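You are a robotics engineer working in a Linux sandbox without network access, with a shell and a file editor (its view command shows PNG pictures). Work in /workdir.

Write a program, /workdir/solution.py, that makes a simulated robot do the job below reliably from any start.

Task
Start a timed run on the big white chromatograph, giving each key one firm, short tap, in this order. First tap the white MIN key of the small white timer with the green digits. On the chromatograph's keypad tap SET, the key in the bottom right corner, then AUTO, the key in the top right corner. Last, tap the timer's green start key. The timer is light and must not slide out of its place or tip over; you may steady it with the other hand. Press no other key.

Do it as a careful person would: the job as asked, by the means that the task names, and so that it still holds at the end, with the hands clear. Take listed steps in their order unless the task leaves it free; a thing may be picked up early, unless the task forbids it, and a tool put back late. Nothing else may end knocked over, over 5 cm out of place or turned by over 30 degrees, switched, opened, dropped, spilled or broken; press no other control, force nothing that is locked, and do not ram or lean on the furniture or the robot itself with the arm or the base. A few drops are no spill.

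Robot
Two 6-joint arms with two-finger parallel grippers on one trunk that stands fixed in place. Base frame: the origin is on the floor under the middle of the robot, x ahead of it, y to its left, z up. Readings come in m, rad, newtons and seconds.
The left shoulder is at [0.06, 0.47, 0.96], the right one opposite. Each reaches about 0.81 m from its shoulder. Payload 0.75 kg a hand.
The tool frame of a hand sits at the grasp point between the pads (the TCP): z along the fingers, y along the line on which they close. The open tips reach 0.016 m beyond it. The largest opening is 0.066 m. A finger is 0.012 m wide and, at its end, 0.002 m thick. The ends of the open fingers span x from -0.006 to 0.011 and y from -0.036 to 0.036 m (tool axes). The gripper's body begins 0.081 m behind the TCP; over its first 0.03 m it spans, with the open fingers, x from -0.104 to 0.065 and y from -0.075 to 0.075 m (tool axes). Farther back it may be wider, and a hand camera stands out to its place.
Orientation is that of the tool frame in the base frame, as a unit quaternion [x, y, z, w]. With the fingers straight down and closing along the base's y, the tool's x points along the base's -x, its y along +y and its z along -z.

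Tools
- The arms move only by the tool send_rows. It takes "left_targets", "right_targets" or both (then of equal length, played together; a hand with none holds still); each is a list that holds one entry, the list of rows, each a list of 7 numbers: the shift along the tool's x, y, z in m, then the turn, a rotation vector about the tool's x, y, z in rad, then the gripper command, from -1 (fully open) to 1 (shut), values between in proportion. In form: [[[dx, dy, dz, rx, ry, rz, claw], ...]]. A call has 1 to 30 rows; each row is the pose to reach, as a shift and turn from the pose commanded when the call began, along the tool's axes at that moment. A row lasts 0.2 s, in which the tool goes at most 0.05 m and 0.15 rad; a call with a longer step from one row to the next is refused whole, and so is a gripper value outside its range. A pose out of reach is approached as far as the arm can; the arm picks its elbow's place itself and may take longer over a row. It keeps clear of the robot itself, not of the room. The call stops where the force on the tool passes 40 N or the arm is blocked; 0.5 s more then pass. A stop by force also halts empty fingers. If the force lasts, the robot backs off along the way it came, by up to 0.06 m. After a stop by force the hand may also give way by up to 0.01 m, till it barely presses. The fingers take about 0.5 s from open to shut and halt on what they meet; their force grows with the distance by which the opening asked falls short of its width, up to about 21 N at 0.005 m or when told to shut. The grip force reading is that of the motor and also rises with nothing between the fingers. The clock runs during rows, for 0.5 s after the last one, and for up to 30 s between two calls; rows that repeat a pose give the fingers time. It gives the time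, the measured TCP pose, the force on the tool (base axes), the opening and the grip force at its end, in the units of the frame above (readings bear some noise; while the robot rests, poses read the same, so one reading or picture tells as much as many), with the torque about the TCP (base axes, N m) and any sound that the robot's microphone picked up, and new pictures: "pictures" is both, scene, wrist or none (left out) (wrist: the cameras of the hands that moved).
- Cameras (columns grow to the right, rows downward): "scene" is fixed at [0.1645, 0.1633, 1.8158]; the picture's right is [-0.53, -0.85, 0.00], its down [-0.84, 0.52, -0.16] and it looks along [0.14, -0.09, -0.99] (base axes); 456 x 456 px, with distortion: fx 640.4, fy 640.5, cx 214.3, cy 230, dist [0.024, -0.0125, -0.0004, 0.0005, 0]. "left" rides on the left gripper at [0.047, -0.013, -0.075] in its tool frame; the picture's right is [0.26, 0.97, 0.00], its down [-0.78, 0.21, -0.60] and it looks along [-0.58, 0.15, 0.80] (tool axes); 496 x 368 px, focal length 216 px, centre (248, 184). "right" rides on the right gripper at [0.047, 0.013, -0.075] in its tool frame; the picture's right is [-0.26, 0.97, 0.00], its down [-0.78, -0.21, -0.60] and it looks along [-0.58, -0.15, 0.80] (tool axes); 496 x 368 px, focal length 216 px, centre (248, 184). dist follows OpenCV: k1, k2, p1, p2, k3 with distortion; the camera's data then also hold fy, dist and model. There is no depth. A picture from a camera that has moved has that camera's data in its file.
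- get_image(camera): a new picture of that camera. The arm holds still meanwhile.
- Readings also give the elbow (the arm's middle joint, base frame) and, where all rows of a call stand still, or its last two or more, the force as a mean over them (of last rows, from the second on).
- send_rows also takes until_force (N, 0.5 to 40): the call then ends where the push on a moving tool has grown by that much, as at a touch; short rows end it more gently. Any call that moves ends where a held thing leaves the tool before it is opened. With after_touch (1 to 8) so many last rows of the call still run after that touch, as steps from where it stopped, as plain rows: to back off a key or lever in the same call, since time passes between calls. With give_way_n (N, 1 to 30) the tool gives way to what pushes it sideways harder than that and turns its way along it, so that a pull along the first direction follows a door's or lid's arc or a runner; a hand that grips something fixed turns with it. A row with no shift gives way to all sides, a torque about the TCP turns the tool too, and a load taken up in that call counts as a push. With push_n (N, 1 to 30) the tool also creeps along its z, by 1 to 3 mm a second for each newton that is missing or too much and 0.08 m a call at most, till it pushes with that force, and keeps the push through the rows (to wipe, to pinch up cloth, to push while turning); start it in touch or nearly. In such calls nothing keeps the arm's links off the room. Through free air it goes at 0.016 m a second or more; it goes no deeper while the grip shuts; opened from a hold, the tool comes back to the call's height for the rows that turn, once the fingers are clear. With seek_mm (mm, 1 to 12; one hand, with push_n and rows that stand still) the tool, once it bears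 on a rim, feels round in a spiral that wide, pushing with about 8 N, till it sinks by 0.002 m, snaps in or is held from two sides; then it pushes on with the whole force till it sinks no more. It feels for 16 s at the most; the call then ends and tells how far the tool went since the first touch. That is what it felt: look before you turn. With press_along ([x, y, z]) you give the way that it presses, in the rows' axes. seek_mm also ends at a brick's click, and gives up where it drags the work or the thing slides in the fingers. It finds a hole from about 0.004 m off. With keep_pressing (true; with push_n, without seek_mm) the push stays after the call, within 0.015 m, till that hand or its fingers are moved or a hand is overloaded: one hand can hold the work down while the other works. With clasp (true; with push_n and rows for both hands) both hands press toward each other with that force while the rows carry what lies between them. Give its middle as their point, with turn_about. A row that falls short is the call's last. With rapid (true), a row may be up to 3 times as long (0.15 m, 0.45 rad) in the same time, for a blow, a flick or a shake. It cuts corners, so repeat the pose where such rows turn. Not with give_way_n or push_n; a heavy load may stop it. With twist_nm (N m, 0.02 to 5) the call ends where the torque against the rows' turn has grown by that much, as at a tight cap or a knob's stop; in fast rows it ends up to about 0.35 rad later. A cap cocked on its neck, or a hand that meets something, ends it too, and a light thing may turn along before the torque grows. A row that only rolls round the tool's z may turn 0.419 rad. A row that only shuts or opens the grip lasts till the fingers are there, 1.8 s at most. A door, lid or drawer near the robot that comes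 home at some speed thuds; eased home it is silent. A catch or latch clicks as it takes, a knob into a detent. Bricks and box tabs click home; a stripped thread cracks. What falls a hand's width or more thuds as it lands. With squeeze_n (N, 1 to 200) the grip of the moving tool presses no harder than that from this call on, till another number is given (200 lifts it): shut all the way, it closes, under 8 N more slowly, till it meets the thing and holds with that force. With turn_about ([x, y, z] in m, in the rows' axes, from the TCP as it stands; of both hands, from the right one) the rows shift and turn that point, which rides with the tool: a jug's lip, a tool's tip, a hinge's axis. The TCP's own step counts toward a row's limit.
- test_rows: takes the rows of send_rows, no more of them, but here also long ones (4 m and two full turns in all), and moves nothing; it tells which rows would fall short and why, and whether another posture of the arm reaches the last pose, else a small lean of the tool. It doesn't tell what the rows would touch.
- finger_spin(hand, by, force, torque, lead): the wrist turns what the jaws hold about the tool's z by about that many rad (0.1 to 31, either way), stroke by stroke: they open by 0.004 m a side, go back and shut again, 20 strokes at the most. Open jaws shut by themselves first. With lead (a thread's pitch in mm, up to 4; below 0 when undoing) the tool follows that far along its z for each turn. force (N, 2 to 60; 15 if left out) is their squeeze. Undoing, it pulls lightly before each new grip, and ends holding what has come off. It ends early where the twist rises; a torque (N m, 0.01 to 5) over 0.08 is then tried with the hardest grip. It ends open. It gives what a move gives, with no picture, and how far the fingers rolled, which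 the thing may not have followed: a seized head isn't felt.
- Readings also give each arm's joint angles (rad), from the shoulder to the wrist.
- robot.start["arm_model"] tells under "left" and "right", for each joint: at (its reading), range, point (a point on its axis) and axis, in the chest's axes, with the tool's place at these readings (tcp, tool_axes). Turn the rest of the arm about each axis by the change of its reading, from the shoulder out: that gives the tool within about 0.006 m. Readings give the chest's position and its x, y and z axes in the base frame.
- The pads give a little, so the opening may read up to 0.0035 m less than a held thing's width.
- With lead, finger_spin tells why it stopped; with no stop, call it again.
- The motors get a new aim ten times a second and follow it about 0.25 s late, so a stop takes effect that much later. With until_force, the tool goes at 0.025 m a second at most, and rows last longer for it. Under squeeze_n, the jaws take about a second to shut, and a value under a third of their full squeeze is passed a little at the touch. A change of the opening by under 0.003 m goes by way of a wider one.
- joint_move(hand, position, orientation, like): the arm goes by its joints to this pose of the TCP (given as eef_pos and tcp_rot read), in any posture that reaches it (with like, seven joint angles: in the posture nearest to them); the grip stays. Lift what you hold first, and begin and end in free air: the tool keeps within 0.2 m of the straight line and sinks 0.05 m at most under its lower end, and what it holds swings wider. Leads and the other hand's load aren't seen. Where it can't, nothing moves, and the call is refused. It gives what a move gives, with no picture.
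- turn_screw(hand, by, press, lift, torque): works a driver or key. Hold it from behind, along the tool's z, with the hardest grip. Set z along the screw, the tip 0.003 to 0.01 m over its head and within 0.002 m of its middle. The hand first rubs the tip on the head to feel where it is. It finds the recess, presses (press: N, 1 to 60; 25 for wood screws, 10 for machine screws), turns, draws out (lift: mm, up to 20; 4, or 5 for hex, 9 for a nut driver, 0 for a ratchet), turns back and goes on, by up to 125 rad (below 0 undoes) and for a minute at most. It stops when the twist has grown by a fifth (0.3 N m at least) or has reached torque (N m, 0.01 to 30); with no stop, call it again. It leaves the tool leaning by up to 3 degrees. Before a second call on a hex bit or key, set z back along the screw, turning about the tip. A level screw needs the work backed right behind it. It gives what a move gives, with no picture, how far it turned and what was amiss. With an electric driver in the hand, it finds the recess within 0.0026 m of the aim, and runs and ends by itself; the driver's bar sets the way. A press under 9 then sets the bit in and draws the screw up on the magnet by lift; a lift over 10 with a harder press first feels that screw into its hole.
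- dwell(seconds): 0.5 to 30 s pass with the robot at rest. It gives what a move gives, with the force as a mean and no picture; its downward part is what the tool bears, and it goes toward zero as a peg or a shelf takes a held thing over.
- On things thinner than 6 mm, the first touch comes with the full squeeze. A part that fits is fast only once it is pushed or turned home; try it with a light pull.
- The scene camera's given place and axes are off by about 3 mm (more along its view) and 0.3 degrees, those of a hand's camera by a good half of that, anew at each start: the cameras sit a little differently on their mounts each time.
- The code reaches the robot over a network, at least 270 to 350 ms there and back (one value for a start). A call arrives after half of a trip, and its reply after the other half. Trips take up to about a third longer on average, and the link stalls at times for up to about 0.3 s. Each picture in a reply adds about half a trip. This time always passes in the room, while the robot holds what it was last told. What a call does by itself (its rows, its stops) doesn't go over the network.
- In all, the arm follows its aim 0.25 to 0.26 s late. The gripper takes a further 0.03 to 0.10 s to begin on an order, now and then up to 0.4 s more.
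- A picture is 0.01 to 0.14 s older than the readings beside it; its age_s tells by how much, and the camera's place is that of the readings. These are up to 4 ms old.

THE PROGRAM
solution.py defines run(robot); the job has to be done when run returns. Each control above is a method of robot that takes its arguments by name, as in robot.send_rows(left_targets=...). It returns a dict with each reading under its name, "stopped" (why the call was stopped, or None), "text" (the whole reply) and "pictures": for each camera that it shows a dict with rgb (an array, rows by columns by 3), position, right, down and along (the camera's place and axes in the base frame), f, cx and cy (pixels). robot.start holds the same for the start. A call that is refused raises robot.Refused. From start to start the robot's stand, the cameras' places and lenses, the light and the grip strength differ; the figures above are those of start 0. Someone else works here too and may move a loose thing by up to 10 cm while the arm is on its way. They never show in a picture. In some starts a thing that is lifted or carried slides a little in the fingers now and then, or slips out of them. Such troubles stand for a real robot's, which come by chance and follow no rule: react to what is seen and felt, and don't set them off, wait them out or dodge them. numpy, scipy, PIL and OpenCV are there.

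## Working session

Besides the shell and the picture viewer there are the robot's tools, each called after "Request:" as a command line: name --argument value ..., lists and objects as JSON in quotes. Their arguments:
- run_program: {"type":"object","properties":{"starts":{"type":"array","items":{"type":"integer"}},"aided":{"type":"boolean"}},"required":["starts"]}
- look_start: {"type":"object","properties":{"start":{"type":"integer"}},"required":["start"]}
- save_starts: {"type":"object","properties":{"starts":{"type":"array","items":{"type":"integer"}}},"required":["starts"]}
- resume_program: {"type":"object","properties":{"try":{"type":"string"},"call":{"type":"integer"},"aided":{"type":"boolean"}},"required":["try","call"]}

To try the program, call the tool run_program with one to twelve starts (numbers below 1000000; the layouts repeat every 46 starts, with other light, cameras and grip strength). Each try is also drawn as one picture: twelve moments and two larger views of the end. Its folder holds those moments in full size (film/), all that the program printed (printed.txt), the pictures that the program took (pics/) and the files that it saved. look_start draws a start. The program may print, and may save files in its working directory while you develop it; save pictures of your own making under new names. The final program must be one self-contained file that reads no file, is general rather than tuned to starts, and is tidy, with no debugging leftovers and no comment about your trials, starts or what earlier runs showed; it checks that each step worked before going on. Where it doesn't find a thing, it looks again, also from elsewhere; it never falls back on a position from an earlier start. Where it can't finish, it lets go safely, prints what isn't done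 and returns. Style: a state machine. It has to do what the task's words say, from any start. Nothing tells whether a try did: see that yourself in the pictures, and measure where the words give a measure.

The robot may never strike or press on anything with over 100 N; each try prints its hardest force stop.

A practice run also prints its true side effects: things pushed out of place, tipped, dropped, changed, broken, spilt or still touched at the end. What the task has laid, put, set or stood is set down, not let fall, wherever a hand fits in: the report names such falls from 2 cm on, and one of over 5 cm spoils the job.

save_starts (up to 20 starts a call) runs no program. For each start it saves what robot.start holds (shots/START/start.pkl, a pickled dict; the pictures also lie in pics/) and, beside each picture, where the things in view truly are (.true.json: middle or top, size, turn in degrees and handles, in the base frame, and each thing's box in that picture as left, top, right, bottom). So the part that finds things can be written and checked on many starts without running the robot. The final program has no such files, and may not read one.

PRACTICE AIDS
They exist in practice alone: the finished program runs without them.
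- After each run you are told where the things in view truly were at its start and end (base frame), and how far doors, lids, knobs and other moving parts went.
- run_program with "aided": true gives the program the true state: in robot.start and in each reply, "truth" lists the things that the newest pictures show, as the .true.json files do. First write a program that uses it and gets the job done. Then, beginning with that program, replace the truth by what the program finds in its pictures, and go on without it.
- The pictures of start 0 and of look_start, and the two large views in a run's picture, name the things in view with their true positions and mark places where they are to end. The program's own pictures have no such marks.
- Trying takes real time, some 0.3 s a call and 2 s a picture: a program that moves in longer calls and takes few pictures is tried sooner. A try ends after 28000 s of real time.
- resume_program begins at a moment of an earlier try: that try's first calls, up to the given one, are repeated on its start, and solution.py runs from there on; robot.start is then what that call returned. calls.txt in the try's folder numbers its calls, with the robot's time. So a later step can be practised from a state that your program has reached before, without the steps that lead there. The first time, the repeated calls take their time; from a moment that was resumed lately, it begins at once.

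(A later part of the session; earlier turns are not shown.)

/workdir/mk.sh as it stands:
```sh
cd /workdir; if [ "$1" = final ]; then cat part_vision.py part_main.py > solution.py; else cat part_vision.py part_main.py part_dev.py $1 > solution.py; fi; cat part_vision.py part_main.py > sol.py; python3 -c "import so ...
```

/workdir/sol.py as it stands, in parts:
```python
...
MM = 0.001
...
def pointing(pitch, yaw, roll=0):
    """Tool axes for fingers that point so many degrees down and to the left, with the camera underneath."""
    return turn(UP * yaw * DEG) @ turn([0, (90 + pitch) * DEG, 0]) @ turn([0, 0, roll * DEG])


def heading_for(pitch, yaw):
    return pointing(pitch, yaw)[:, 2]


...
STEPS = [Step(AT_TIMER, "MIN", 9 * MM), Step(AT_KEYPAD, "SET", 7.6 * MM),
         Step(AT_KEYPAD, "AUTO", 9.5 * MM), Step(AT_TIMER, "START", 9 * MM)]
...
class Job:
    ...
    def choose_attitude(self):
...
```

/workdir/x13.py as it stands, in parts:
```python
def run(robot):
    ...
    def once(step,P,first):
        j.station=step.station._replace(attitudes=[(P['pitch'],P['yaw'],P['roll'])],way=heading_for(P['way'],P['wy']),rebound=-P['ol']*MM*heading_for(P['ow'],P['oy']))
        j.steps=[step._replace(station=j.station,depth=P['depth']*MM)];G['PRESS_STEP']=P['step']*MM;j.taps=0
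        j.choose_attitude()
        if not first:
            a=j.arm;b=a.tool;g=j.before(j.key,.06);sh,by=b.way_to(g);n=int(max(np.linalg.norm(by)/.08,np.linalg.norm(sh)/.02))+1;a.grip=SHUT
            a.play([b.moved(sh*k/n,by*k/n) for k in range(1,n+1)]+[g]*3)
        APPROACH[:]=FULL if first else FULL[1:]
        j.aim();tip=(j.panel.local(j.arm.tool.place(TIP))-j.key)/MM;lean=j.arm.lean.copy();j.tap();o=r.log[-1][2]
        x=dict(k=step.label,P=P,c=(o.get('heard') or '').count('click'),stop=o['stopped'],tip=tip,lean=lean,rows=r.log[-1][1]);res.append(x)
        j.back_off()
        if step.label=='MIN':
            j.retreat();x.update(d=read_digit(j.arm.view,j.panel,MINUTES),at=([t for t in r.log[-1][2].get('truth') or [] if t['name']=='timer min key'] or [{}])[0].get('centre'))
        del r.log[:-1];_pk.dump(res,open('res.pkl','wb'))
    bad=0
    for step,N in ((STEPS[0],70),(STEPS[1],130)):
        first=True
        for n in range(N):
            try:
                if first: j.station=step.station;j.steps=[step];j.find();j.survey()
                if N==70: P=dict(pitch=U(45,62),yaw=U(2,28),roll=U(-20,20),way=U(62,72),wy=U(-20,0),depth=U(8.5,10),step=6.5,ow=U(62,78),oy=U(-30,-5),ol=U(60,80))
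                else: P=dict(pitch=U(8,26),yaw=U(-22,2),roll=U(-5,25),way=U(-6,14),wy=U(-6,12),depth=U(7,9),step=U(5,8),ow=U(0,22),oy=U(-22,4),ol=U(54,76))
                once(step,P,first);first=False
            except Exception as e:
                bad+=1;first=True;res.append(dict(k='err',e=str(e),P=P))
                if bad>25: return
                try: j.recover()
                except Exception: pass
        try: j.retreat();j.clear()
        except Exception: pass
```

Request:
run_program --starts '[101,105,106,107,108,109]' --aided true

```text
start 101: the program ran to its end; ended at 1755 s after 905 calls; force stops 8, the hardest at 40 N; side effects: none; picture: runs/035_start101/film.png
truly, at the start (base frame, m): timer min key middle [0.501, 0.0, 0.738], slid to -0.0 (shut 0.0, open 0.002); set key on the white chromatograph middle [0.432, 0.188, 0.837], slid to -0.0 (shut 0.0, open 0.002); auto key on the white chromatograph middle [0.432, 0.188, 1.017], slid to -0.0 (shut 0.0, open 0.002); timer start key middle [0.501, -0.03, 0.738], slid to -0.0 (shut 0.0, open 0.002); start key on the white chromatograph middle [0.432, 0.28, 1.017], slid to -0.0 (shut 0.0, open 0.002); stop key on the white chromatograph middle [0.432, 0.234, 1.017], slid to -0.0 (shut 0.0, open 0.002); wash vial middle [0.505, 0.2, 1.223], turned -91.0 degrees; heat key on the white chromatograph middle [0.432, 0.28, 0.981], slid to -0.0 (shut 0.0, open 0.002); cool key on the white chromatograph middle [0.432, 0.234, 0.981], slid to -0.0 (shut 0.0, open 0.002); sampler carousel middle [0.54, 0.235, 1.214], turned to 0.0 degrees (shut 0.0, open 360.0); disc tray middle [0.502, -0.573, 1.04], slid to 0.0 (shut 0.0, open 0.145); ignite key on the white chromatograph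 middle [0.432, 0.188, 0.981], slid to -0.0 (shut 0.0, open 0.002); seven key on the white chromatograph middle [0.432, 0.28, 0.945], slid to -0.0 (shut 0.0, open 0.002); eight key on the white chromatograph middle [0.432, 0.234, 0.945], slid to -0.0 (shut 0.0, open 0.002); nine key on the white chromatograph middle [0.432, 0.188, 0.945], slid to -0.0 (shut 0.0, open 0.002); wash vial middle [0.575, 0.2, 1.223], turned -104.0 degrees
truly, at the end (base frame, m): timer min key middle [0.51, 0.011, 0.738], slid to -0.0 (shut 0.0, open 0.002); set key on the white chromatograph middle [0.432, 0.188, 0.837], slid to -0.0 (shut 0.0, open 0.002); auto key on the white chromatograph middle [0.432, 0.188, 1.017], slid to -0.0 (shut 0.0, open 0.002); timer start key middle [0.505, -0.019, 0.738], slid to -0.0 (shut 0.0, open 0.002); stop key on the white chromatograph middle [0.432, 0.234, 1.017], slid to -0.0 (shut 0.0, open 0.002); cool key on the white chromatograph middle [0.432, 0.234, 0.981], slid to -0.0 (shut 0.0, open 0.002); start key on the white chromatograph middle [0.432, 0.28, 1.017], slid to -0.0 (shut 0.0, open 0.002); heat key on the white chromatograph middle [0.432, 0.28, 0.981], slid to -0.0 (shut 0.0, open 0.002); ignite key on the white chromatograph middle [0.432, 0.188, 0.981], slid to -0.0 (shut 0.0, open 0.002); eight key on the white chromatograph middle [0.432, 0.234, 0.945], slid to -0.0 (shut 0.0, open 0.002); seven key on the white chromatograph middle [0.432, 0.28, 0.945], slid to -0.0 (shut 0.0, open 0.002); nine key on the white chromatograph middle [0.432, 0.188, 0.945], slid to -0.0 (shut 0.0, open 0.002); five key on the white chromatograph middle [0.432, 0.234, 0.909], slid to -0.0 (shut 0.0, open 0.002); four key on the white chromatograph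 middle [0.432, 0.28, 0.909], slid to -0.0 (shut 0.0, open 0.002); six key on the white chromatograph middle [0.432, 0.188, 0.909], slid to -0.0 (shut 0.0, open 0.002); two key on the white chromatograph middle [0.432, 0.234, 0.873], slid to -0.0 (shut 0.0, open 0.002)
truly, parts that move: timer min key slides from 0 (shut) to 2 (open) mm: -0 at the start, -0 to 2 on the way, -0 at the end; set key on the white chromatograph slides from 0 (shut) to 2 (open) mm: -0 at the start, -0 to 0.4 on the way, -0 at the end; auto key on the white chromatograph slides from 0 (shut) to 2 (open) mm: -0 at the start, -0 to -0 on the way, -0 at the end; timer start key slides from 0 (shut) to 2 (open) mm: -0 at the start, -0 to -0 on the way, -0 at the end; start key on the white chromatograph slides from 0 (shut) to 2 (open) mm: -0 at the start, -0 to -0 on the way, -0 at the end; stop key on the white chromatograph slides from 0 (shut) to 2 (open) mm: -0 at the start, -0 to -0 on the way, -0 at the end; heat key on the white chromatograph slides from 0 (shut) to 2 (open) mm: -0 at the start, -0 to -0 on the way, -0 at the end; cool key on the white chromatograph slides from 0 (shut) to 2 (open) mm: -0 at the start, -0 to -0 on the way, -0 at the end

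start 105: the program ran to its end; ended at 1736 s after 909 calls; force stops 3, the hardest at 40 N; side effects: none; picture: runs/035_start105/film.png
truly, at the start (base frame, m): timer min key middle [0.551, -0.05, 0.738], slid to -0.0 (shut 0.0, open 0.002); set key on the white chromatograph middle [0.482, 0.138, 0.837], slid to -0.0 (shut 0.0, open 0.002); auto key on the white chromatograph middle [0.482, 0.138, 1.017], slid to -0.0 (shut 0.0, open 0.002); timer start key middle [0.551, -0.08, 0.738], slid to -0.0 (shut 0.0, open 0.002); stop key on the white chromatograph middle [0.482, 0.184, 1.017], slid to -0.0 (shut 0.0, open 0.002); start key on the white chromatograph middle [0.482, 0.23, 1.017], slid to -0.0 (shut 0.0, open 0.002); cool key on the white chromatograph middle [0.482, 0.184, 0.981], slid to -0.0 (shut 0.0, open 0.002); heat key on the white chromatograph middle [0.482, 0.23, 0.981], slid to -0.0 (shut 0.0, open 0.002); ignite key on the white chromatograph middle [0.482, 0.138, 0.981], slid to -0.0 (shut 0.0, open 0.002); eight key on the white chromatograph middle [0.482, 0.184, 0.945], slid to -0.0 (shut 0.0, open 0.002); seven key on the white chromatograph middle [0.482, 0.23, 0.945], slid to -0.0 (shut 0.0, open 0.002); nine key on the white chromatograph middle [0.482, 0.138, 0.945], slid to -0.0 (shut 0.0, open 0.002); wash vial middle [0.555, 0.15, 1.223], turned -91.0 degrees; five key on the white chromatograph middle [0.482, 0.184, 0.909], slid to -0.0 (shut 0.0, open 0.002); four key on the white chromatograph middle [0.482, 0.23, 0.909], slid to -0.0 (shut 0.0, open 0.002); six key on the white chromatograph middle [0.482, 0.138, 0.909], slid to -0.0 (shut 0.0, open 0.002)
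truly, at the end (base frame, m): timer min key middle [0.557, -0.047, 0.738], slid to -0.0 (shut 0.0, open 0.002); set key on the white chromatograph middle [0.482, 0.138, 0.837], slid to -0.0 (shut 0.0, open 0.002); auto key on the white chromatograph middle [0.482, 0.138, 1.017], slid to -0.0 (shut 0.0, open 0.002); timer start key middle [0.555, -0.077, 0.738], slid to -0.0 (shut 0.0, open 0.002); start key on the white chromatograph middle [0.482, 0.23, 1.017], slid to -0.0 (shut 0.0, open 0.002); stop key on the white chromatograph middle [0.482, 0.184, 1.017], slid to -0.0 (shut 0.0, open 0.002); heat key on the white chromatograph middle [0.482, 0.23, 0.981], slid to -0.0 (shut 0.0, open 0.002); cool key on the white chromatograph middle [0.482, 0.184, 0.981], slid to -0.0 (shut 0.0, open 0.002); seven key on the white chromatograph middle [0.482, 0.23, 0.945], slid to -0.0 (shut 0.0, open 0.002); eight key on the white chromatograph middle [0.482, 0.184, 0.945], slid to -0.0 (shut 0.0, open 0.002); ignite key on the white chromatograph middle [0.482, 0.138, 0.981], slid to -0.0 (shut 0.0, open 0.002); nine key on the white chromatograph middle [0.482, 0.138, 0.945], slid to -0.0 (shut 0.0, open 0.002); four key on the white chromatograph middle [0.482, 0.23, 0.909], slid to -0.0 (shut 0.0, open 0.002); five key on the white chromatograph middle [0.482, 0.184, 0.909], slid to -0.0 (shut 0.0, open 0.002); six key on the white chromatograph middle [0.482, 0.138, 0.909], slid to -0.0 (shut 0.0, open 0.002); one key on the white chromatograph middle [0.482, 0.23, 0.873], slid to -0.0 (shut 0.0, open 0.002)
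truly, parts that move: timer min key slides from 0 (shut) to 2 (open) mm: -0 at the start, -0 to 1.2 on the way, -0 at the end; set key on the white chromatograph slides from 0 (shut) to 2 (open) mm: -0 at the start, -0 to 1.9 on the way, -0 at the end; auto key on the white chromatograph slides from 0 (shut) to 2 (open) mm: -0 at the start, -0 to -0 on the way, -0 at the end; timer start key slides from 0 (shut) to 2 (open) mm: -0 at the start, -0 to -0 on the way, -0 at the end; stop key on the white chromatograph slides from 0 (shut) to 2 (open) mm: -0 at the start, -0 to -0 on the way, -0 at the end; start key on the white chromatograph slides from 0 (shut) to 2 (open) mm: -0 at the start, -0 to -0 on the way, -0 at the end; cool key on the white chromatograph slides from 0 (shut) to 2 (open) mm: -0 at the start, -0 to -0 on the way, -0 at the end; heat key on the white chromatograph slides from 0 (shut) to 2 (open) mm: -0 at the start, -0 to -0 on the way, -0 at the end

start 106: the program ran to its end; ended at 1792 s after 898 calls; force stops 1, the hardest at 40 N; side effects: none; picture: runs/035_start106/film.png
truly, at the start (base frame, m): timer min key middle [0.501, -0.05, 0.738], slid to -0.0 (shut 0.0, open 0.002); set key on the white chromatograph middle [0.432, 0.138, 0.837], slid to -0.0 (shut 0.0, open 0.002); auto key on the white chromatograph middle [0.432, 0.138, 1.017], slid to -0.0 (shut 0.0, open 0.002); timer start key middle [0.501, -0.08, 0.738], slid to -0.0 (shut 0.0, open 0.002); stop key on the white chromatograph middle [0.432, 0.184, 1.017], slid to -0.0 (shut 0.0, open 0.002); start key on the white chromatograph middle [0.432, 0.23, 1.017], slid to -0.0 (shut 0.0, open 0.002); cool key on the white chromatograph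 middle [0.432, 0.184, 0.981], slid to -0.0 (shut 0.0, open 0.002); heat key on the white chromatograph middle [0.432, 0.23, 0.981], slid to -0.0 (shut 0.0, open 0.002); ignite key on the white chromatograph middle [0.432, 0.138, 0.981], slid to -0.0 (shut 0.0, open 0.002); eight key on the white chromatograph middle [0.432, 0.184, 0.945], slid to -0.0 (shut 0.0, open 0.002); seven key on the white chromatograph middle [0.432, 0.23, 0.945], slid to -0.0 (shut 0.0, open 0.002); nine key on the white chromatograph middle [0.432, 0.138, 0.945], slid to -0.0 (shut 0.0, open 0.002); five key on the white chromatograph middle [0.432, 0.184, 0.909], slid to -0.0 (shut 0.0, open 0.002); four key on the white chromatograph middle [0.432, 0.23, 0.909], slid to -0.0 (shut 0.0, open 0.002); six key on the white chromatograph middle [0.432, 0.138, 0.909], slid to -0.0 (shut 0.0, open 0.002); sampler carousel middle [0.54, 0.185, 1.214], turned to 0.0 degrees (shut 0.0, open 360.0)
truly, at the end (base frame, m): timer min key middle [0.506, -0.048, 0.738], slid to -0.0 (shut 0.0, open 0.002); set key on the white chromatograph middle [0.432, 0.138, 0.837], slid to -0.0 (shut 0.0, open 0.002); auto key on the white chromatograph middle [0.432, 0.138, 1.017], slid to -0.0 (shut 0.0, open 0.002); timer start key middle [0.505, -0.078, 0.738], slid to -0.0 (shut 0.0, open 0.002); cool key on the white chromatograph middle [0.432, 0.184, 0.981], slid to -0.0 (shut 0.0, open 0.002); stop key on the white chromatograph middle [0.432, 0.184, 1.017], slid to -0.0 (shut 0.0, open 0.002); heat key on the white chromatograph middle [0.432, 0.23, 0.981], slid to -0.0 (shut 0.0, open 0.002); start key on the white chromatograph middle [0.432, 0.23, 1.017], slid to -0.0 (shut 0.0, open 0.002); eight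 key on the white chromatograph middle [0.432, 0.184, 0.945], slid to -0.0 (shut 0.0, open 0.002); seven key on the white chromatograph middle [0.432, 0.23, 0.945], slid to -0.0 (shut 0.0, open 0.002); ignite key on the white chromatograph middle [0.432, 0.138, 0.981], slid to -0.0 (shut 0.0, open 0.002); nine key on the white chromatograph middle [0.432, 0.138, 0.945], slid to -0.0 (shut 0.0, open 0.002); five key on the white chromatograph middle [0.432, 0.184, 0.909], slid to -0.0 (shut 0.0, open 0.002); four key on the white chromatograph middle [0.432, 0.23, 0.909], slid to -0.0 (shut 0.0, open 0.002); six key on the white chromatograph middle [0.432, 0.138, 0.909], slid to -0.0 (shut 0.0, open 0.002); two key on the white chromatograph middle [0.432, 0.184, 0.873], slid to -0.0 (shut 0.0, open 0.002)
truly, parts that move: timer min key slides from 0 (shut) to 2 (open) mm: -0 at the start, -0 to -0 on the way, -0 at the end; set key on the white chromatograph slides from 0 (shut) to 2 (open) mm: -0 at the start, -0 to 1.5 on the way, -0 at the end; auto key on the white chromatograph slides from 0 (shut) to 2 (open) mm: -0 at the start, -0 to -0 on the way, -0 at the end; timer start key slides from 0 (shut) to 2 (open) mm: -0 at the start, -0 to -0 on the way, -0 at the end; stop key on the white chromatograph slides from 0 (shut) to 2 (open) mm: -0 at the start, -0 to -0 on the way, -0 at the end; start key on the white chromatograph slides from 0 (shut) to 2 (open) mm: -0 at the start, -0 to -0 on the way, -0 at the end; cool key on the white chromatograph slides from 0 (shut) to 2 (open) mm: -0 at the start, -0 to -0 on the way, -0 at the end; heat key on the white chromatograph slides from 0 (shut) to 2 (open) mm: -0 at the start, -0 to -0 on the way, -0 at the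 end

start 107: the program ran to its end; ended at 1784 s after 891 calls; force stops 2, the hardest at 40 N; side effects: none; picture: runs/035_start107/film.png
truly, at the start (base frame, m): timer min key middle [0.501, 0.0, 0.738], slid to -0.0 (shut 0.0, open 0.002); set key on the white chromatograph middle [0.432, 0.188, 0.837], slid to -0.0 (shut 0.0, open 0.002); auto key on the white chromatograph middle [0.432, 0.188, 1.017], slid to -0.0 (shut 0.0, open 0.002); timer start key middle [0.501, -0.03, 0.738], slid to -0.0 (shut 0.0, open 0.002); stop key on the white chromatograph middle [0.432, 0.234, 1.017], slid to -0.0 (shut 0.0, open 0.002); start key on the white chromatograph middle [0.432, 0.28, 1.017], slid to -0.0 (shut 0.0, open 0.002); ignite key on the white chromatograph middle [0.432, 0.188, 0.981], slid to -0.0 (shut 0.0, open 0.002); cool key on the white chromatograph middle [0.432, 0.234, 0.981], slid to -0.0 (shut 0.0, open 0.002); heat key on the white chromatograph middle [0.432, 0.28, 0.981], slid to -0.0 (shut 0.0, open 0.002); nine key on the white chromatograph middle [0.432, 0.188, 0.945], slid to -0.0 (shut 0.0, open 0.002); eight key on the white chromatograph middle [0.432, 0.234, 0.945], slid to -0.0 (shut 0.0, open 0.002); seven key on the white chromatograph middle [0.432, 0.28, 0.945], slid to -0.0 (shut 0.0, open 0.002); wash vial middle [0.505, 0.2, 1.223], turned -91.0 degrees; disc tray middle [0.502, -0.573, 1.04], slid to 0.0 (shut 0.0, open 0.145); six key on the white chromatograph middle [0.432, 0.188, 0.909], slid to -0.0 (shut 0.0, open 0.002); five key on the white chromatograph middle [0.432, 0.234, 0.909], slid to -0.0 (shut 0.0, open 0.002)
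truly, at the end (base frame, m): timer min key middle [0.506, 0.003, 0.738], slid to -0.0 (shut 0.0, open 0.002); set key on the white chromatograph middle [0.432, 0.188, 0.837], slid to -0.0 (shut 0.0, open 0.002); auto key on the white chromatograph middle [0.432, 0.188, 1.017], slid to -0.0 (shut 0.0, open 0.002); timer start key middle [0.504, -0.027, 0.738], slid to -0.0 (shut 0.0, open 0.002); heat key on the white chromatograph middle [0.432, 0.28, 0.981], slid to -0.0 (shut 0.0, open 0.002); cool key on the white chromatograph middle [0.432, 0.234, 0.981], slid to -0.0 (shut 0.0, open 0.002); start key on the white chromatograph middle [0.432, 0.28, 1.017], slid to -0.0 (shut 0.0, open 0.002); stop key on the white chromatograph middle [0.432, 0.234, 1.017], slid to -0.0 (shut 0.0, open 0.002); seven key on the white chromatograph middle [0.432, 0.28, 0.945], slid to -0.0 (shut 0.0, open 0.002); eight key on the white chromatograph middle [0.432, 0.234, 0.945], slid to -0.0 (shut 0.0, open 0.002); ignite key on the white chromatograph middle [0.432, 0.188, 0.981], slid to -0.0 (shut 0.0, open 0.002); four key on the white chromatograph middle [0.432, 0.28, 0.909], slid to -0.0 (shut 0.0, open 0.002); five key on the white chromatograph middle [0.432, 0.234, 0.909], slid to -0.0 (shut 0.0, open 0.002); nine key on the white chromatograph middle [0.432, 0.188, 0.945], slid to -0.0 (shut 0.0, open 0.002); six key on the white chromatograph middle [0.432, 0.188, 0.909], slid to -0.0 (shut 0.0, open 0.002); one key on the white chromatograph middle [0.432, 0.28, 0.873], slid to -0.0 (shut 0.0, open 0.002)
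truly, parts that move: timer min key slides from 0 (shut) to 2 (open) mm: -0 at the start, -0 to -0 on the way, -0 at the end; set key on the white chromatograph slides from 0 (shut) to 2 (open) mm: -0 at the start, -0 to 1 on the way, -0 at the end; auto key on the white chromatograph slides from 0 (shut) to 2 (open) mm: -0 at the start, -0 to -0 on the way, -0 at the end; timer start key slides from 0 (shut) to 2 (open) mm: -0 at the start, -0 to -0 on the way, -0 at the end; stop key on the white chromatograph slides from 0 (shut) to 2 (open) mm: -0 at the start, -0 to -0 on the way, -0 at the end; start key on the white chromatograph slides from 0 (shut) to 2 (open) mm: -0 at the start, -0 to -0 on the way, -0 at the end; ignite key on the white chromatograph slides from 0 (shut) to 2 (open) mm: -0 at the start, -0 to -0 on the way, -0 at the end; cool key on the white chromatograph slides from 0 (shut) to 2 (open) mm: -0 at the start, -0 to -0 on the way, -0 at the end

start 108: the program ran to its end; ended at 1729 s after 893 calls; force stops 3, the hardest at 40 N; side effects: none; picture: runs/035_start108/film.png
truly, at the start (base frame, m): timer min key middle [0.551, -0.05, 0.738], slid to -0.0 (shut 0.0, open 0.002); set key on the white chromatograph middle [0.482, 0.138, 0.837], slid to -0.0 (shut 0.0, open 0.002); auto key on the white chromatograph middle [0.482, 0.138, 1.017], slid to -0.0 (shut 0.0, open 0.002); timer start key middle [0.551, -0.08, 0.738], slid to -0.0 (shut 0.0, open 0.002); stop key on the white chromatograph middle [0.482, 0.184, 1.017], slid to -0.0 (shut 0.0, open 0.002); start key on the white chromatograph middle [0.482, 0.23, 1.017], slid to -0.0 (shut 0.0, open 0.002); cool key on the white chromatograph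 middle [0.482, 0.184, 0.981], slid to -0.0 (shut 0.0, open 0.002); ignite key on the white chromatograph middle [0.482, 0.138, 0.981], slid to -0.0 (shut 0.0, open 0.002); heat key on the white chromatograph middle [0.482, 0.23, 0.981], slid to -0.0 (shut 0.0, open 0.002); eight key on the white chromatograph middle [0.482, 0.184, 0.945], slid to -0.0 (shut 0.0, open 0.002); nine key on the white chromatograph middle [0.482, 0.138, 0.945], slid to -0.0 (shut 0.0, open 0.002); seven key on the white chromatograph middle [0.482, 0.23, 0.945], slid to -0.0 (shut 0.0, open 0.002); wash vial middle [0.555, 0.15, 1.223], turned -91.0 degrees; five key on the white chromatograph middle [0.482, 0.184, 0.909], slid to -0.0 (shut 0.0, open 0.002); six key on the white chromatograph middle [0.482, 0.138, 0.909], slid to -0.0 (shut 0.0, open 0.002); four key on the white chromatograph middle [0.482, 0.23, 0.909], slid to -0.0 (shut 0.0, open 0.002)
truly, at the end (base frame, m): timer min key middle [0.557, -0.046, 0.738], slid to -0.0 (shut 0.0, open 0.002); set key on the white chromatograph middle [0.482, 0.138, 0.837], slid to -0.0 (shut 0.0, open 0.002); auto key on the white chromatograph middle [0.482, 0.138, 1.017], slid to -0.0 (shut 0.0, open 0.002); timer start key middle [0.555, -0.076, 0.738], slid to -0.0 (shut 0.0, open 0.002); stop key on the white chromatograph middle [0.482, 0.184, 1.017], slid to -0.0 (shut 0.0, open 0.002); start key on the white chromatograph middle [0.482, 0.23, 1.017], slid to -0.0 (shut 0.0, open 0.002); cool key on the white chromatograph middle [0.482, 0.184, 0.981], slid to -0.0 (shut 0.0, open 0.002); heat key on the white chromatograph middle [0.482, 0.23, 0.981], slid to -0.0 (shut 0.0, open 0.002); ignite key on the white chromatograph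 middle [0.482, 0.138, 0.981], slid to -0.0 (shut 0.0, open 0.002); eight key on the white chromatograph middle [0.482, 0.184, 0.945], slid to -0.0 (shut 0.0, open 0.002); seven key on the white chromatograph middle [0.482, 0.23, 0.945], slid to -0.0 (shut 0.0, open 0.002); nine key on the white chromatograph middle [0.482, 0.138, 0.945], slid to -0.0 (shut 0.0, open 0.002); five key on the white chromatograph middle [0.482, 0.184, 0.909], slid to -0.0 (shut 0.0, open 0.002); four key on the white chromatograph middle [0.482, 0.23, 0.909], slid to -0.0 (shut 0.0, open 0.002); six key on the white chromatograph middle [0.482, 0.138, 0.909], slid to -0.0 (shut 0.0, open 0.002); two key on the white chromatograph middle [0.482, 0.184, 0.873], slid to -0.0 (shut 0.0, open 0.002)
truly, parts that move: timer min key slides from 0 (shut) to 2 (open) mm: -0 at the start, -0 to -0 on the way, -0 at the end; set key on the white chromatograph slides from 0 (shut) to 2 (open) mm: -0 at the start, -0 to 2 on the way, -0 at the end; auto key on the white chromatograph slides from 0 (shut) to 2 (open) mm: -0 at the start, -0 to -0 on the way, -0 at the end; timer start key slides from 0 (shut) to 2 (open) mm: -0 at the start, -0 to -0 on the way, -0 at the end; stop key on the white chromatograph slides from 0 (shut) to 2 (open) mm: -0 at the start, -0 to -0 on the way, -0 at the end; start key on the white chromatograph slides from 0 (shut) to 2 (open) mm: -0 at the start, -0 to -0 on the way, -0 at the end; cool key on the white chromatograph slides from 0 (shut) to 2 (open) mm: -0 at the start, -0 to -0 on the way, -0 at the end; ignite key on the white chromatograph slides from 0 (shut) to 2 (open) mm: -0 at the start, -0 to -0 on the way, -0 at the end

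start 109: the program ran to its end; ended at 1753 s after 887 calls; force stops 1, the hardest at 40 N; side effects: none; picture: runs/035_start109/film.png
truly, at the start (base frame, m): timer min key middle [0.501, -0.05, 0.738], slid to -0.0 (shut 0.0, open 0.002); set key on the white chromatograph middle [0.432, 0.138, 0.837], slid to -0.0 (shut 0.0, open 0.002); auto key on the white chromatograph middle [0.432, 0.138, 1.017], slid to -0.0 (shut 0.0, open 0.002); timer start key middle [0.501, -0.08, 0.738], slid to -0.0 (shut 0.0, open 0.002); stop key on the white chromatograph middle [0.432, 0.184, 1.017], slid to -0.0 (shut 0.0, open 0.002); start key on the white chromatograph middle [0.432, 0.23, 1.017], slid to -0.0 (shut 0.0, open 0.002); cool key on the white chromatograph middle [0.432, 0.184, 0.981], slid to -0.0 (shut 0.0, open 0.002); heat key on the white chromatograph middle [0.432, 0.23, 0.981], slid to -0.0 (shut 0.0, open 0.002); ignite key on the white chromatograph middle [0.432, 0.138, 0.981], slid to -0.0 (shut 0.0, open 0.002); eight key on the white chromatograph middle [0.432, 0.184, 0.945], slid to -0.0 (shut 0.0, open 0.002); seven key on the white chromatograph middle [0.432, 0.23, 0.945], slid to -0.0 (shut 0.0, open 0.002); nine key on the white chromatograph middle [0.432, 0.138, 0.945], slid to -0.0 (shut 0.0, open 0.002); five key on the white chromatograph middle [0.432, 0.184, 0.909], slid to -0.0 (shut 0.0, open 0.002); four key on the white chromatograph middle [0.432, 0.23, 0.909], slid to -0.0 (shut 0.0, open 0.002); six key on the white chromatograph middle [0.432, 0.138, 0.909], slid to -0.0 (shut 0.0, open 0.002); sampler carousel middle [0.54, 0.185, 1.214], turned to 0.0 degrees (shut 0.0, open 360.0)
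truly, at the end (base frame, m): timer min key middle [0.506, -0.048, 0.738], slid to -0.0 (shut 0.0, open 0.002); set key on the white chromatograph middle [0.432, 0.138, 0.837], slid to -0.0 (shut 0.0, open 0.002); auto key on the white chromatograph middle [0.432, 0.138, 1.017], slid to -0.0 (shut 0.0, open 0.002); timer start key middle [0.505, -0.078, 0.738], slid to -0.0 (shut 0.0, open 0.002); stop key on the white chromatograph middle [0.432, 0.184, 1.017], slid to -0.0 (shut 0.0, open 0.002); cool key on the white chromatograph middle [0.432, 0.184, 0.981], slid to -0.0 (shut 0.0, open 0.002); start key on the white chromatograph middle [0.432, 0.23, 1.017], slid to -0.0 (shut 0.0, open 0.002); heat key on the white chromatograph middle [0.432, 0.23, 0.981], slid to -0.0 (shut 0.0, open 0.002); ignite key on the white chromatograph middle [0.432, 0.138, 0.981], slid to -0.0 (shut 0.0, open 0.002); eight key on the white chromatograph middle [0.432, 0.184, 0.945], slid to -0.0 (shut 0.0, open 0.002); seven key on the white chromatograph middle [0.432, 0.23, 0.945], slid to -0.0 (shut 0.0, open 0.002); nine key on the white chromatograph middle [0.432, 0.138, 0.945], slid to -0.0 (shut 0.0, open 0.002); five key on the white chromatograph middle [0.432, 0.184, 0.909], slid to -0.0 (shut 0.0, open 0.002); four key on the white chromatograph middle [0.432, 0.23, 0.909], slid to -0.0 (shut 0.0, open 0.002); six key on the white chromatograph middle [0.432, 0.138, 0.909], slid to -0.0 (shut 0.0, open 0.002); two key on the white chromatograph middle [0.432, 0.184, 0.873], slid to -0.0 (shut 0.0, open 0.002)
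truly, parts that move: timer min key slides from 0 (shut) to 2 (open) mm: -0 at the start, -0 to -0 on the way, -0 at the end; set key on the white chromatograph slides from 0 (shut) to 2 (open) mm: -0 at the start, -0 to 0.8 on the way, -0 at the end; auto key on the white chromatograph slides from 0 (shut) to 2 (open) mm: -0 at the start, -0 to -0 on the way, -0 at the end; timer start key slides from 0 (shut) to 2 (open) mm: -0 at the start, -0 to -0 on the way, -0 at the end; stop key on the white chromatograph slides from 0 (shut) to 2 (open) mm: -0 at the start, -0 to -0 on the way, -0 at the end; start key on the white chromatograph slides from 0 (shut) to 2 (open) mm: -0 at the start, -0 to -0 on the way, -0 at the end; cool key on the white chromatograph slides from 0 (shut) to 2 (open) mm: -0 at the start, -0 to -0 on the way, -0 at the end; heat key on the white chromatograph slides from 0 (shut) to 2 (open) mm: -0 at the start, -0 to -0 on the way, -0 at the end
```

```bash
cd /workdir && sh mk.sh final; cat > res13.py <<'E'
import pickle,sys,glob,numpy as np,collections
from scipy.optimize import minimize
A=[]
for f in sorted(sum((glob.glob(f'runs/{a}_*/res.pkl') for a in sys.argv[1:]),[])):
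    R=pickle.load(open(f,'rb'));T=[r for r in R if 'd' in r];d0=0
    for i,r in enumerate(T):
        nx=T[i+1]['d'] if i+1<len(T) else None
        if nx is not None and (nx-d0)%10==2 and (r['d']-d0)%10>2: r['d']=(d0+1)%10
        r['inc']=(r['d']-d0)%10;d0=r['d'];r['P']['n']=i
    for r in R: r['run']=f
    S=[r for r in R if r['k']=='SET'];A+=R
    print(f.split('/')[1],'MIN clicks',np.bincount([r['c'] for r in T]),'counts',np.bincount([r['inc'] for r in T]),'stops',sum(bool(r['stop']) for r in T),'SET',np.bincount([r['c'] for r in S]),'stops',sum(bool(r['stop']) for r in S),dict(collections.Counter(r['e'][:30] for r in R if 'e' in r)))
for k in('MIN','SET'):
    B=[r for r in A if r['k']==k and (k=='SET' or 'inc' in r)]
    if not B: continue
    names=[n for n in B[0]['P'] if np.std([r['P'][n] for r in B])>1e-6];X=np.array([[r['P'][n] for n in names] for r in B]);Z=(X-X.mean(0))/X.std(0)
    def fit(y,m=None):
        m=np.ones(len(y),bool) if m is None else m
        Z1=np.c_[np.ones(m.sum()),Z[m]];y=y[m]
        if y.sum()<4: return '%d/%d '%(y.sum(),len(y))+str(X[m][y].round(1).tolist())
        w=minimize(lambda w:np.sum(np.logaddexp(0,Z1@w)-y*(Z1@w))+.1*w[1:]@w[1:],np.zeros(Z1.shape[1])).x
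        p=1/(1+np.exp(-Z1@w));se=np.sqrt(np.diag(np.linalg.inv(Z1.T@(Z1*(p*(1-p))[:,None])+.2*np.eye(len(w)))))
        return '%d/%d '%(y.sum(),len(y))+' '.join(f'{n}:{a:+.2f}' for n,a in zip(['0']+names,w))+' se %.2f'%np.median(se)
    c=np.array([r['c'] for r in B]);st=np.array([bool(r['stop']) for r in B])
    print(k,'noclick',fit(c==0));print(k,'2click',fit(c>1,c>0));print(k,'stop',fit(st))
    if k=='MIN':
        inc=np.array([r['inc'] for r in B]);print('miss',fit(inc==0));print('2count',fit(inc>1,inc>0))
E
python3 res13.py 035
```

```text
035_start101 MIN clicks [ 3 34 28  2] counts [ 3 61  3] stops 6 SET [  1 115  12   1] stops 1 {'the timer is not where it was ': 3, "the fingertip doesn't settle i": 1}
035_start105 MIN clicks [ 7 24 27  2] counts [ 1 59] stops 1 SET [  3 119   8] stops 2 {'the timer is not where it was ': 10}
035_start106 MIN clicks [ 2 32 27  1] counts [ 0 61  1] stops 0 SET [  1 116  12   1] stops 1 {'the timer is not where it was ': 8}
035_start107 MIN clicks [ 7 40 18  1] counts [ 3 61  2] stops 1 SET [  1 121   8] stops 1 {'the timer is not where it was ': 4}
035_start108 MIN clicks [ 2 36 28] counts [ 1 64  1] stops 2 SET [  0 120   8   1] stops 1 {'the timer is not where it was ': 4, 'the keypad is not where it was': 1}
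035_start109 MIN clicks [ 5 39 22] counts [ 4 61  1] stops 0 SET [  4 113  12   1] stops 1 {'the timer is not where it was ': 4}
MIN noclick 26/387 0:-3.26 pitch:+0.08 yaw:-0.26 roll:+0.46 way:+0.06 wy:-0.13 depth:-1.04 ow:-0.19 oy:-0.23 ol:+0.18 n:-0.19 se 0.22
MIN 2click 156/361 0:-0.31 pitch:-0.27 yaw:-0.40 roll:+0.01 way:+0.54 wy:+0.00 depth:+0.08 ow:+0.14 oy:+0.07 ol:-0.11 n:-0.22 se 0.12
MIN stop 10/387 0:-5.27 pitch:+0.71 yaw:-1.21 roll:+0.87 way:+0.13 wy:+0.12 depth:-0.13 ow:+0.19 oy:+1.00 ol:+0.16 n:+0.46 se 0.37
miss 12/387 0:-4.89 pitch:+0.41 yaw:-1.22 roll:+0.80 way:-0.01 wy:+0.09 depth:-0.60 ow:+0.02 oy:+0.17 ol:+0.79 n:-0.10 se 0.33
2count 8/375 0:-5.86 pitch:+1.60 yaw:-0.36 roll:+0.94 way:+0.30 wy:+0.10 depth:-0.86 ow:+0.71 oy:-0.30 ol:+0.27 n:+0.96 se 0.43
SET noclick 10/778 0:-7.39 pitch:-0.50 yaw:+0.33 roll:+0.15 way:-0.89 wy:-0.31 depth:-1.81 step:+1.46 ow:-0.64 oy:-0.05 ol:+0.50 se 0.39
SET 2click 64/768 0:-2.65 pitch:+0.07 yaw:-0.06 roll:-0.11 way:+0.73 wy:-0.16 depth:+0.18 step:+0.03 ow:-0.11 oy:-0.01 ol:-0.03 se 0.14
SET stop 7/778 0:-5.56 pitch:+0.21 yaw:-0.48 roll:-0.15 way:-0.25 wy:+0.30 depth:+0.94 step:-0.03 ow:+0.05 oy:+0.67 ol:-0.14 se 0.39
```

```bash
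cd /workdir && cat >> res13.py <<'E'
    for i,n in enumerate(names):
        if n in (('pitch','yaw','roll','way','depth','up','side') if k=='MIN' else ('way','wy','oy','up','side','depth')):
            q=np.quantile(X[:,i],np.linspace(0,1,6));print(' ',n,' | '.join('%.1f: z%d c%d s%d'%((q[a]+q[a+1])/2,(c[m]==0).sum(),(c[m]>1).sum(),st[m].sum())+(' m%d d%d'%((inc[m]==0).sum(),(inc[m]>1).sum()) if k=='MIN' else '') for a in range(5) for m in [(X[:,i]>=q[a])&(X[:,i]<=q[a+1])]))
print('err',sorted(tuple(round(r['P'][n]) for n in('roll','pitch','yaw')) for r in A if 'e' in r))
print('dbl',sorted(tuple(round(r['P'][n]) for n in('roll','pitch','yaw','way'))+(r['inc'],r['c'],bool(r['stop'])) for r in A if r.get('inc',0)>1))
E
python3 res13.py 035 | grep -v "^035\|se 0"
```

```text
  pitch 46.5: z6 c34 s1 m3 d0 | 49.6: z4 c44 s1 m1 d0 | 53.1: z5 c21 s1 m2 d1 | 56.8: z5 c29 s3 m2 d3 | 60.3: z6 c28 s4 m4 d4
  yaw 4.9: z8 c43 s4 m7 d2 | 10.1: z3 c34 s5 m3 d2 | 15.1: z6 c29 s1 m1 d2 | 20.5: z7 c24 s0 m1 d1 | 25.6: z2 c26 s0 m0 d1
  roll -16.9: z3 c35 s0 m0 d1 | -9.6: z5 c33 s2 m3 d1 | -1.7: z4 c25 s3 m2 d1 | 5.9: z4 c31 s2 m3 d2 | 14.9: z10 c32 s3 m4 d3
  way 63.0: z3 c17 s0 m2 d1 | 65.1: z5 c34 s2 m2 d1 | 67.2: z9 c22 s5 m3 d2 | 69.1: z4 c40 s2 m2 d1 | 71.0: z5 c43 s1 m3 d3
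  depth 8.7: z13 c26 s3 m4 d2 | 9.0: z7 c29 s2 m4 d3 | 9.3: z5 c31 s2 m3 d3 | 9.6: z0 c35 s0 m0 d0 | 9.9: z1 c35 s3 m1 d0
  way -4.0: z7 c12 s3 | 0.0: z0 c3 s1 | 4.0: z1 c5 s1 | 7.8: z1 c8 s0 | 11.8: z1 c36 s2
  wy -4.2: z2 c18 s2 | -0.7: z4 c15 s1 | 3.1: z1 c8 s0 | 7.0: z1 c13 s1 | 10.4: z2 c10 s3
  depth 7.2: z9 c9 s0 | 7.6: z0 c12 s0 | 8.0: z1 c11 s1 | 8.4: z0 c17 s4 | 8.8: z0 c15 s2
  oy -19.5: z3 c13 s1 | -14.3: z1 c10 s1 | -8.9: z2 c18 s0 | -3.5: z1 c13 s1 | 1.6: z3 c10 s4
err [(-5, 8, -12), (-4, 10, -20), (10, 55, 4), (10, 56, 9), (11, 55, 4), (14, 47, 6), (14, 53, 3), (14, 56, 3), (14, 60, 8), (14, 62, 3), (15, 52, 6), (15, 57, 6), (15, 60, 8), (15, 60, 11), (16, 52, 2), (16, 52, 5), (16, 54, 6), (16, 54, 12), (16, 57, 5), (16, 61, 7), (17, 46, 24), (17, 50, 9), (17, 58, 11), (18, 53, 5), (18, 61, 13), (19, 46, 16), (19, 47, 17), (19, 54, 7), (19, 57, 4), (19, 60, 5), (19, 60, 16), (19, 61, 7), (20, 57, 7), (20, 59, 6), (20, 59, 17)]
dbl [(-14, 55, 16, 70, 2, 2, False), (-6, 59, 10, 72, 2, 2, False), (-3, 61, 18, 67, 2, 1, False), (8, 58, 6, 68, 2, 1, False), (9, 52, 7, 63, 2, 2, False), (11, 59, 12, 69, 2, 1, False), (12, 62, 26, 71, 2, 2, False), (16, 58, 17, 65, 2, 1, False)]
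```

```bash
cd /workdir && python3 - <<'E'
s=open('x13.py').read()
s=s.replace("((STEPS[0],70),(STEPS[1],130))","((STEPS[0],150),(STEPS[1],70))").replace("if N==70:","if N==150:")
s=s.replace("pitch=U(45,62),yaw=U(2,28),roll=U(-20,20),way=U(62,72),wy=U(-20,0),depth=U(8.5,10),step=6.5,ow=U(62,78),oy=U(-30,-5),ol=U(60,80)","pitch=U(37,53),yaw=U(12,40),roll=U(-22,4),way=U(57,68),wy=U(-20,0),depth=U(8.7,10.2),step=6.5,ow=U(60,76),oy=U(-32,-12),ol=U(60,74),up=U(-2,1)")
s=s.replace("pitch=U(8,26),yaw=U(-22,2),roll=U(-5,25),way=U(-6,14),wy=U(-6,12),depth=U(7,9),step=U(5,8),ow=U(0,22),oy=U(-22,4),ol=U(54,76)","pitch=U(16,22),yaw=U(-10,-4),roll=U(10,18),way=U(-1,6),wy=U(-1,8),depth=U(7.2,8.2),step=6.5,ow=U(4,18),oy=U(-20,-6),ol=U(56,68)")
s=s.replace("        j.choose_attitude()\n","""        G['TIP']=MM*np.array([-1.5,0,16.5])
        if 'up' in P:
            n=heading_for(37,0)@pointing(P['pitch'],P['yaw'],P['roll']);P['flat']=n[0]+.375*abs(n[1])
            c=np.array([np.clip(3.3+16*P['flat'],-1,7)+P['up'],0,16.5]);C=np.array([[-1.5,0,16.5],[8.1,3.6,16.5],[8.1,-3.6,16.5]])
            G['TIP']=MM*(c+n*((C@n).max()-c@n))
        j.choose_attitude()
""")
open('x14.py','w').write(s)
E
sh mk.sh x14.py; sed -i "s/'depth','up','side') if/'depth','up','flat') if/" res13.py
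```

```text
(no output)
```

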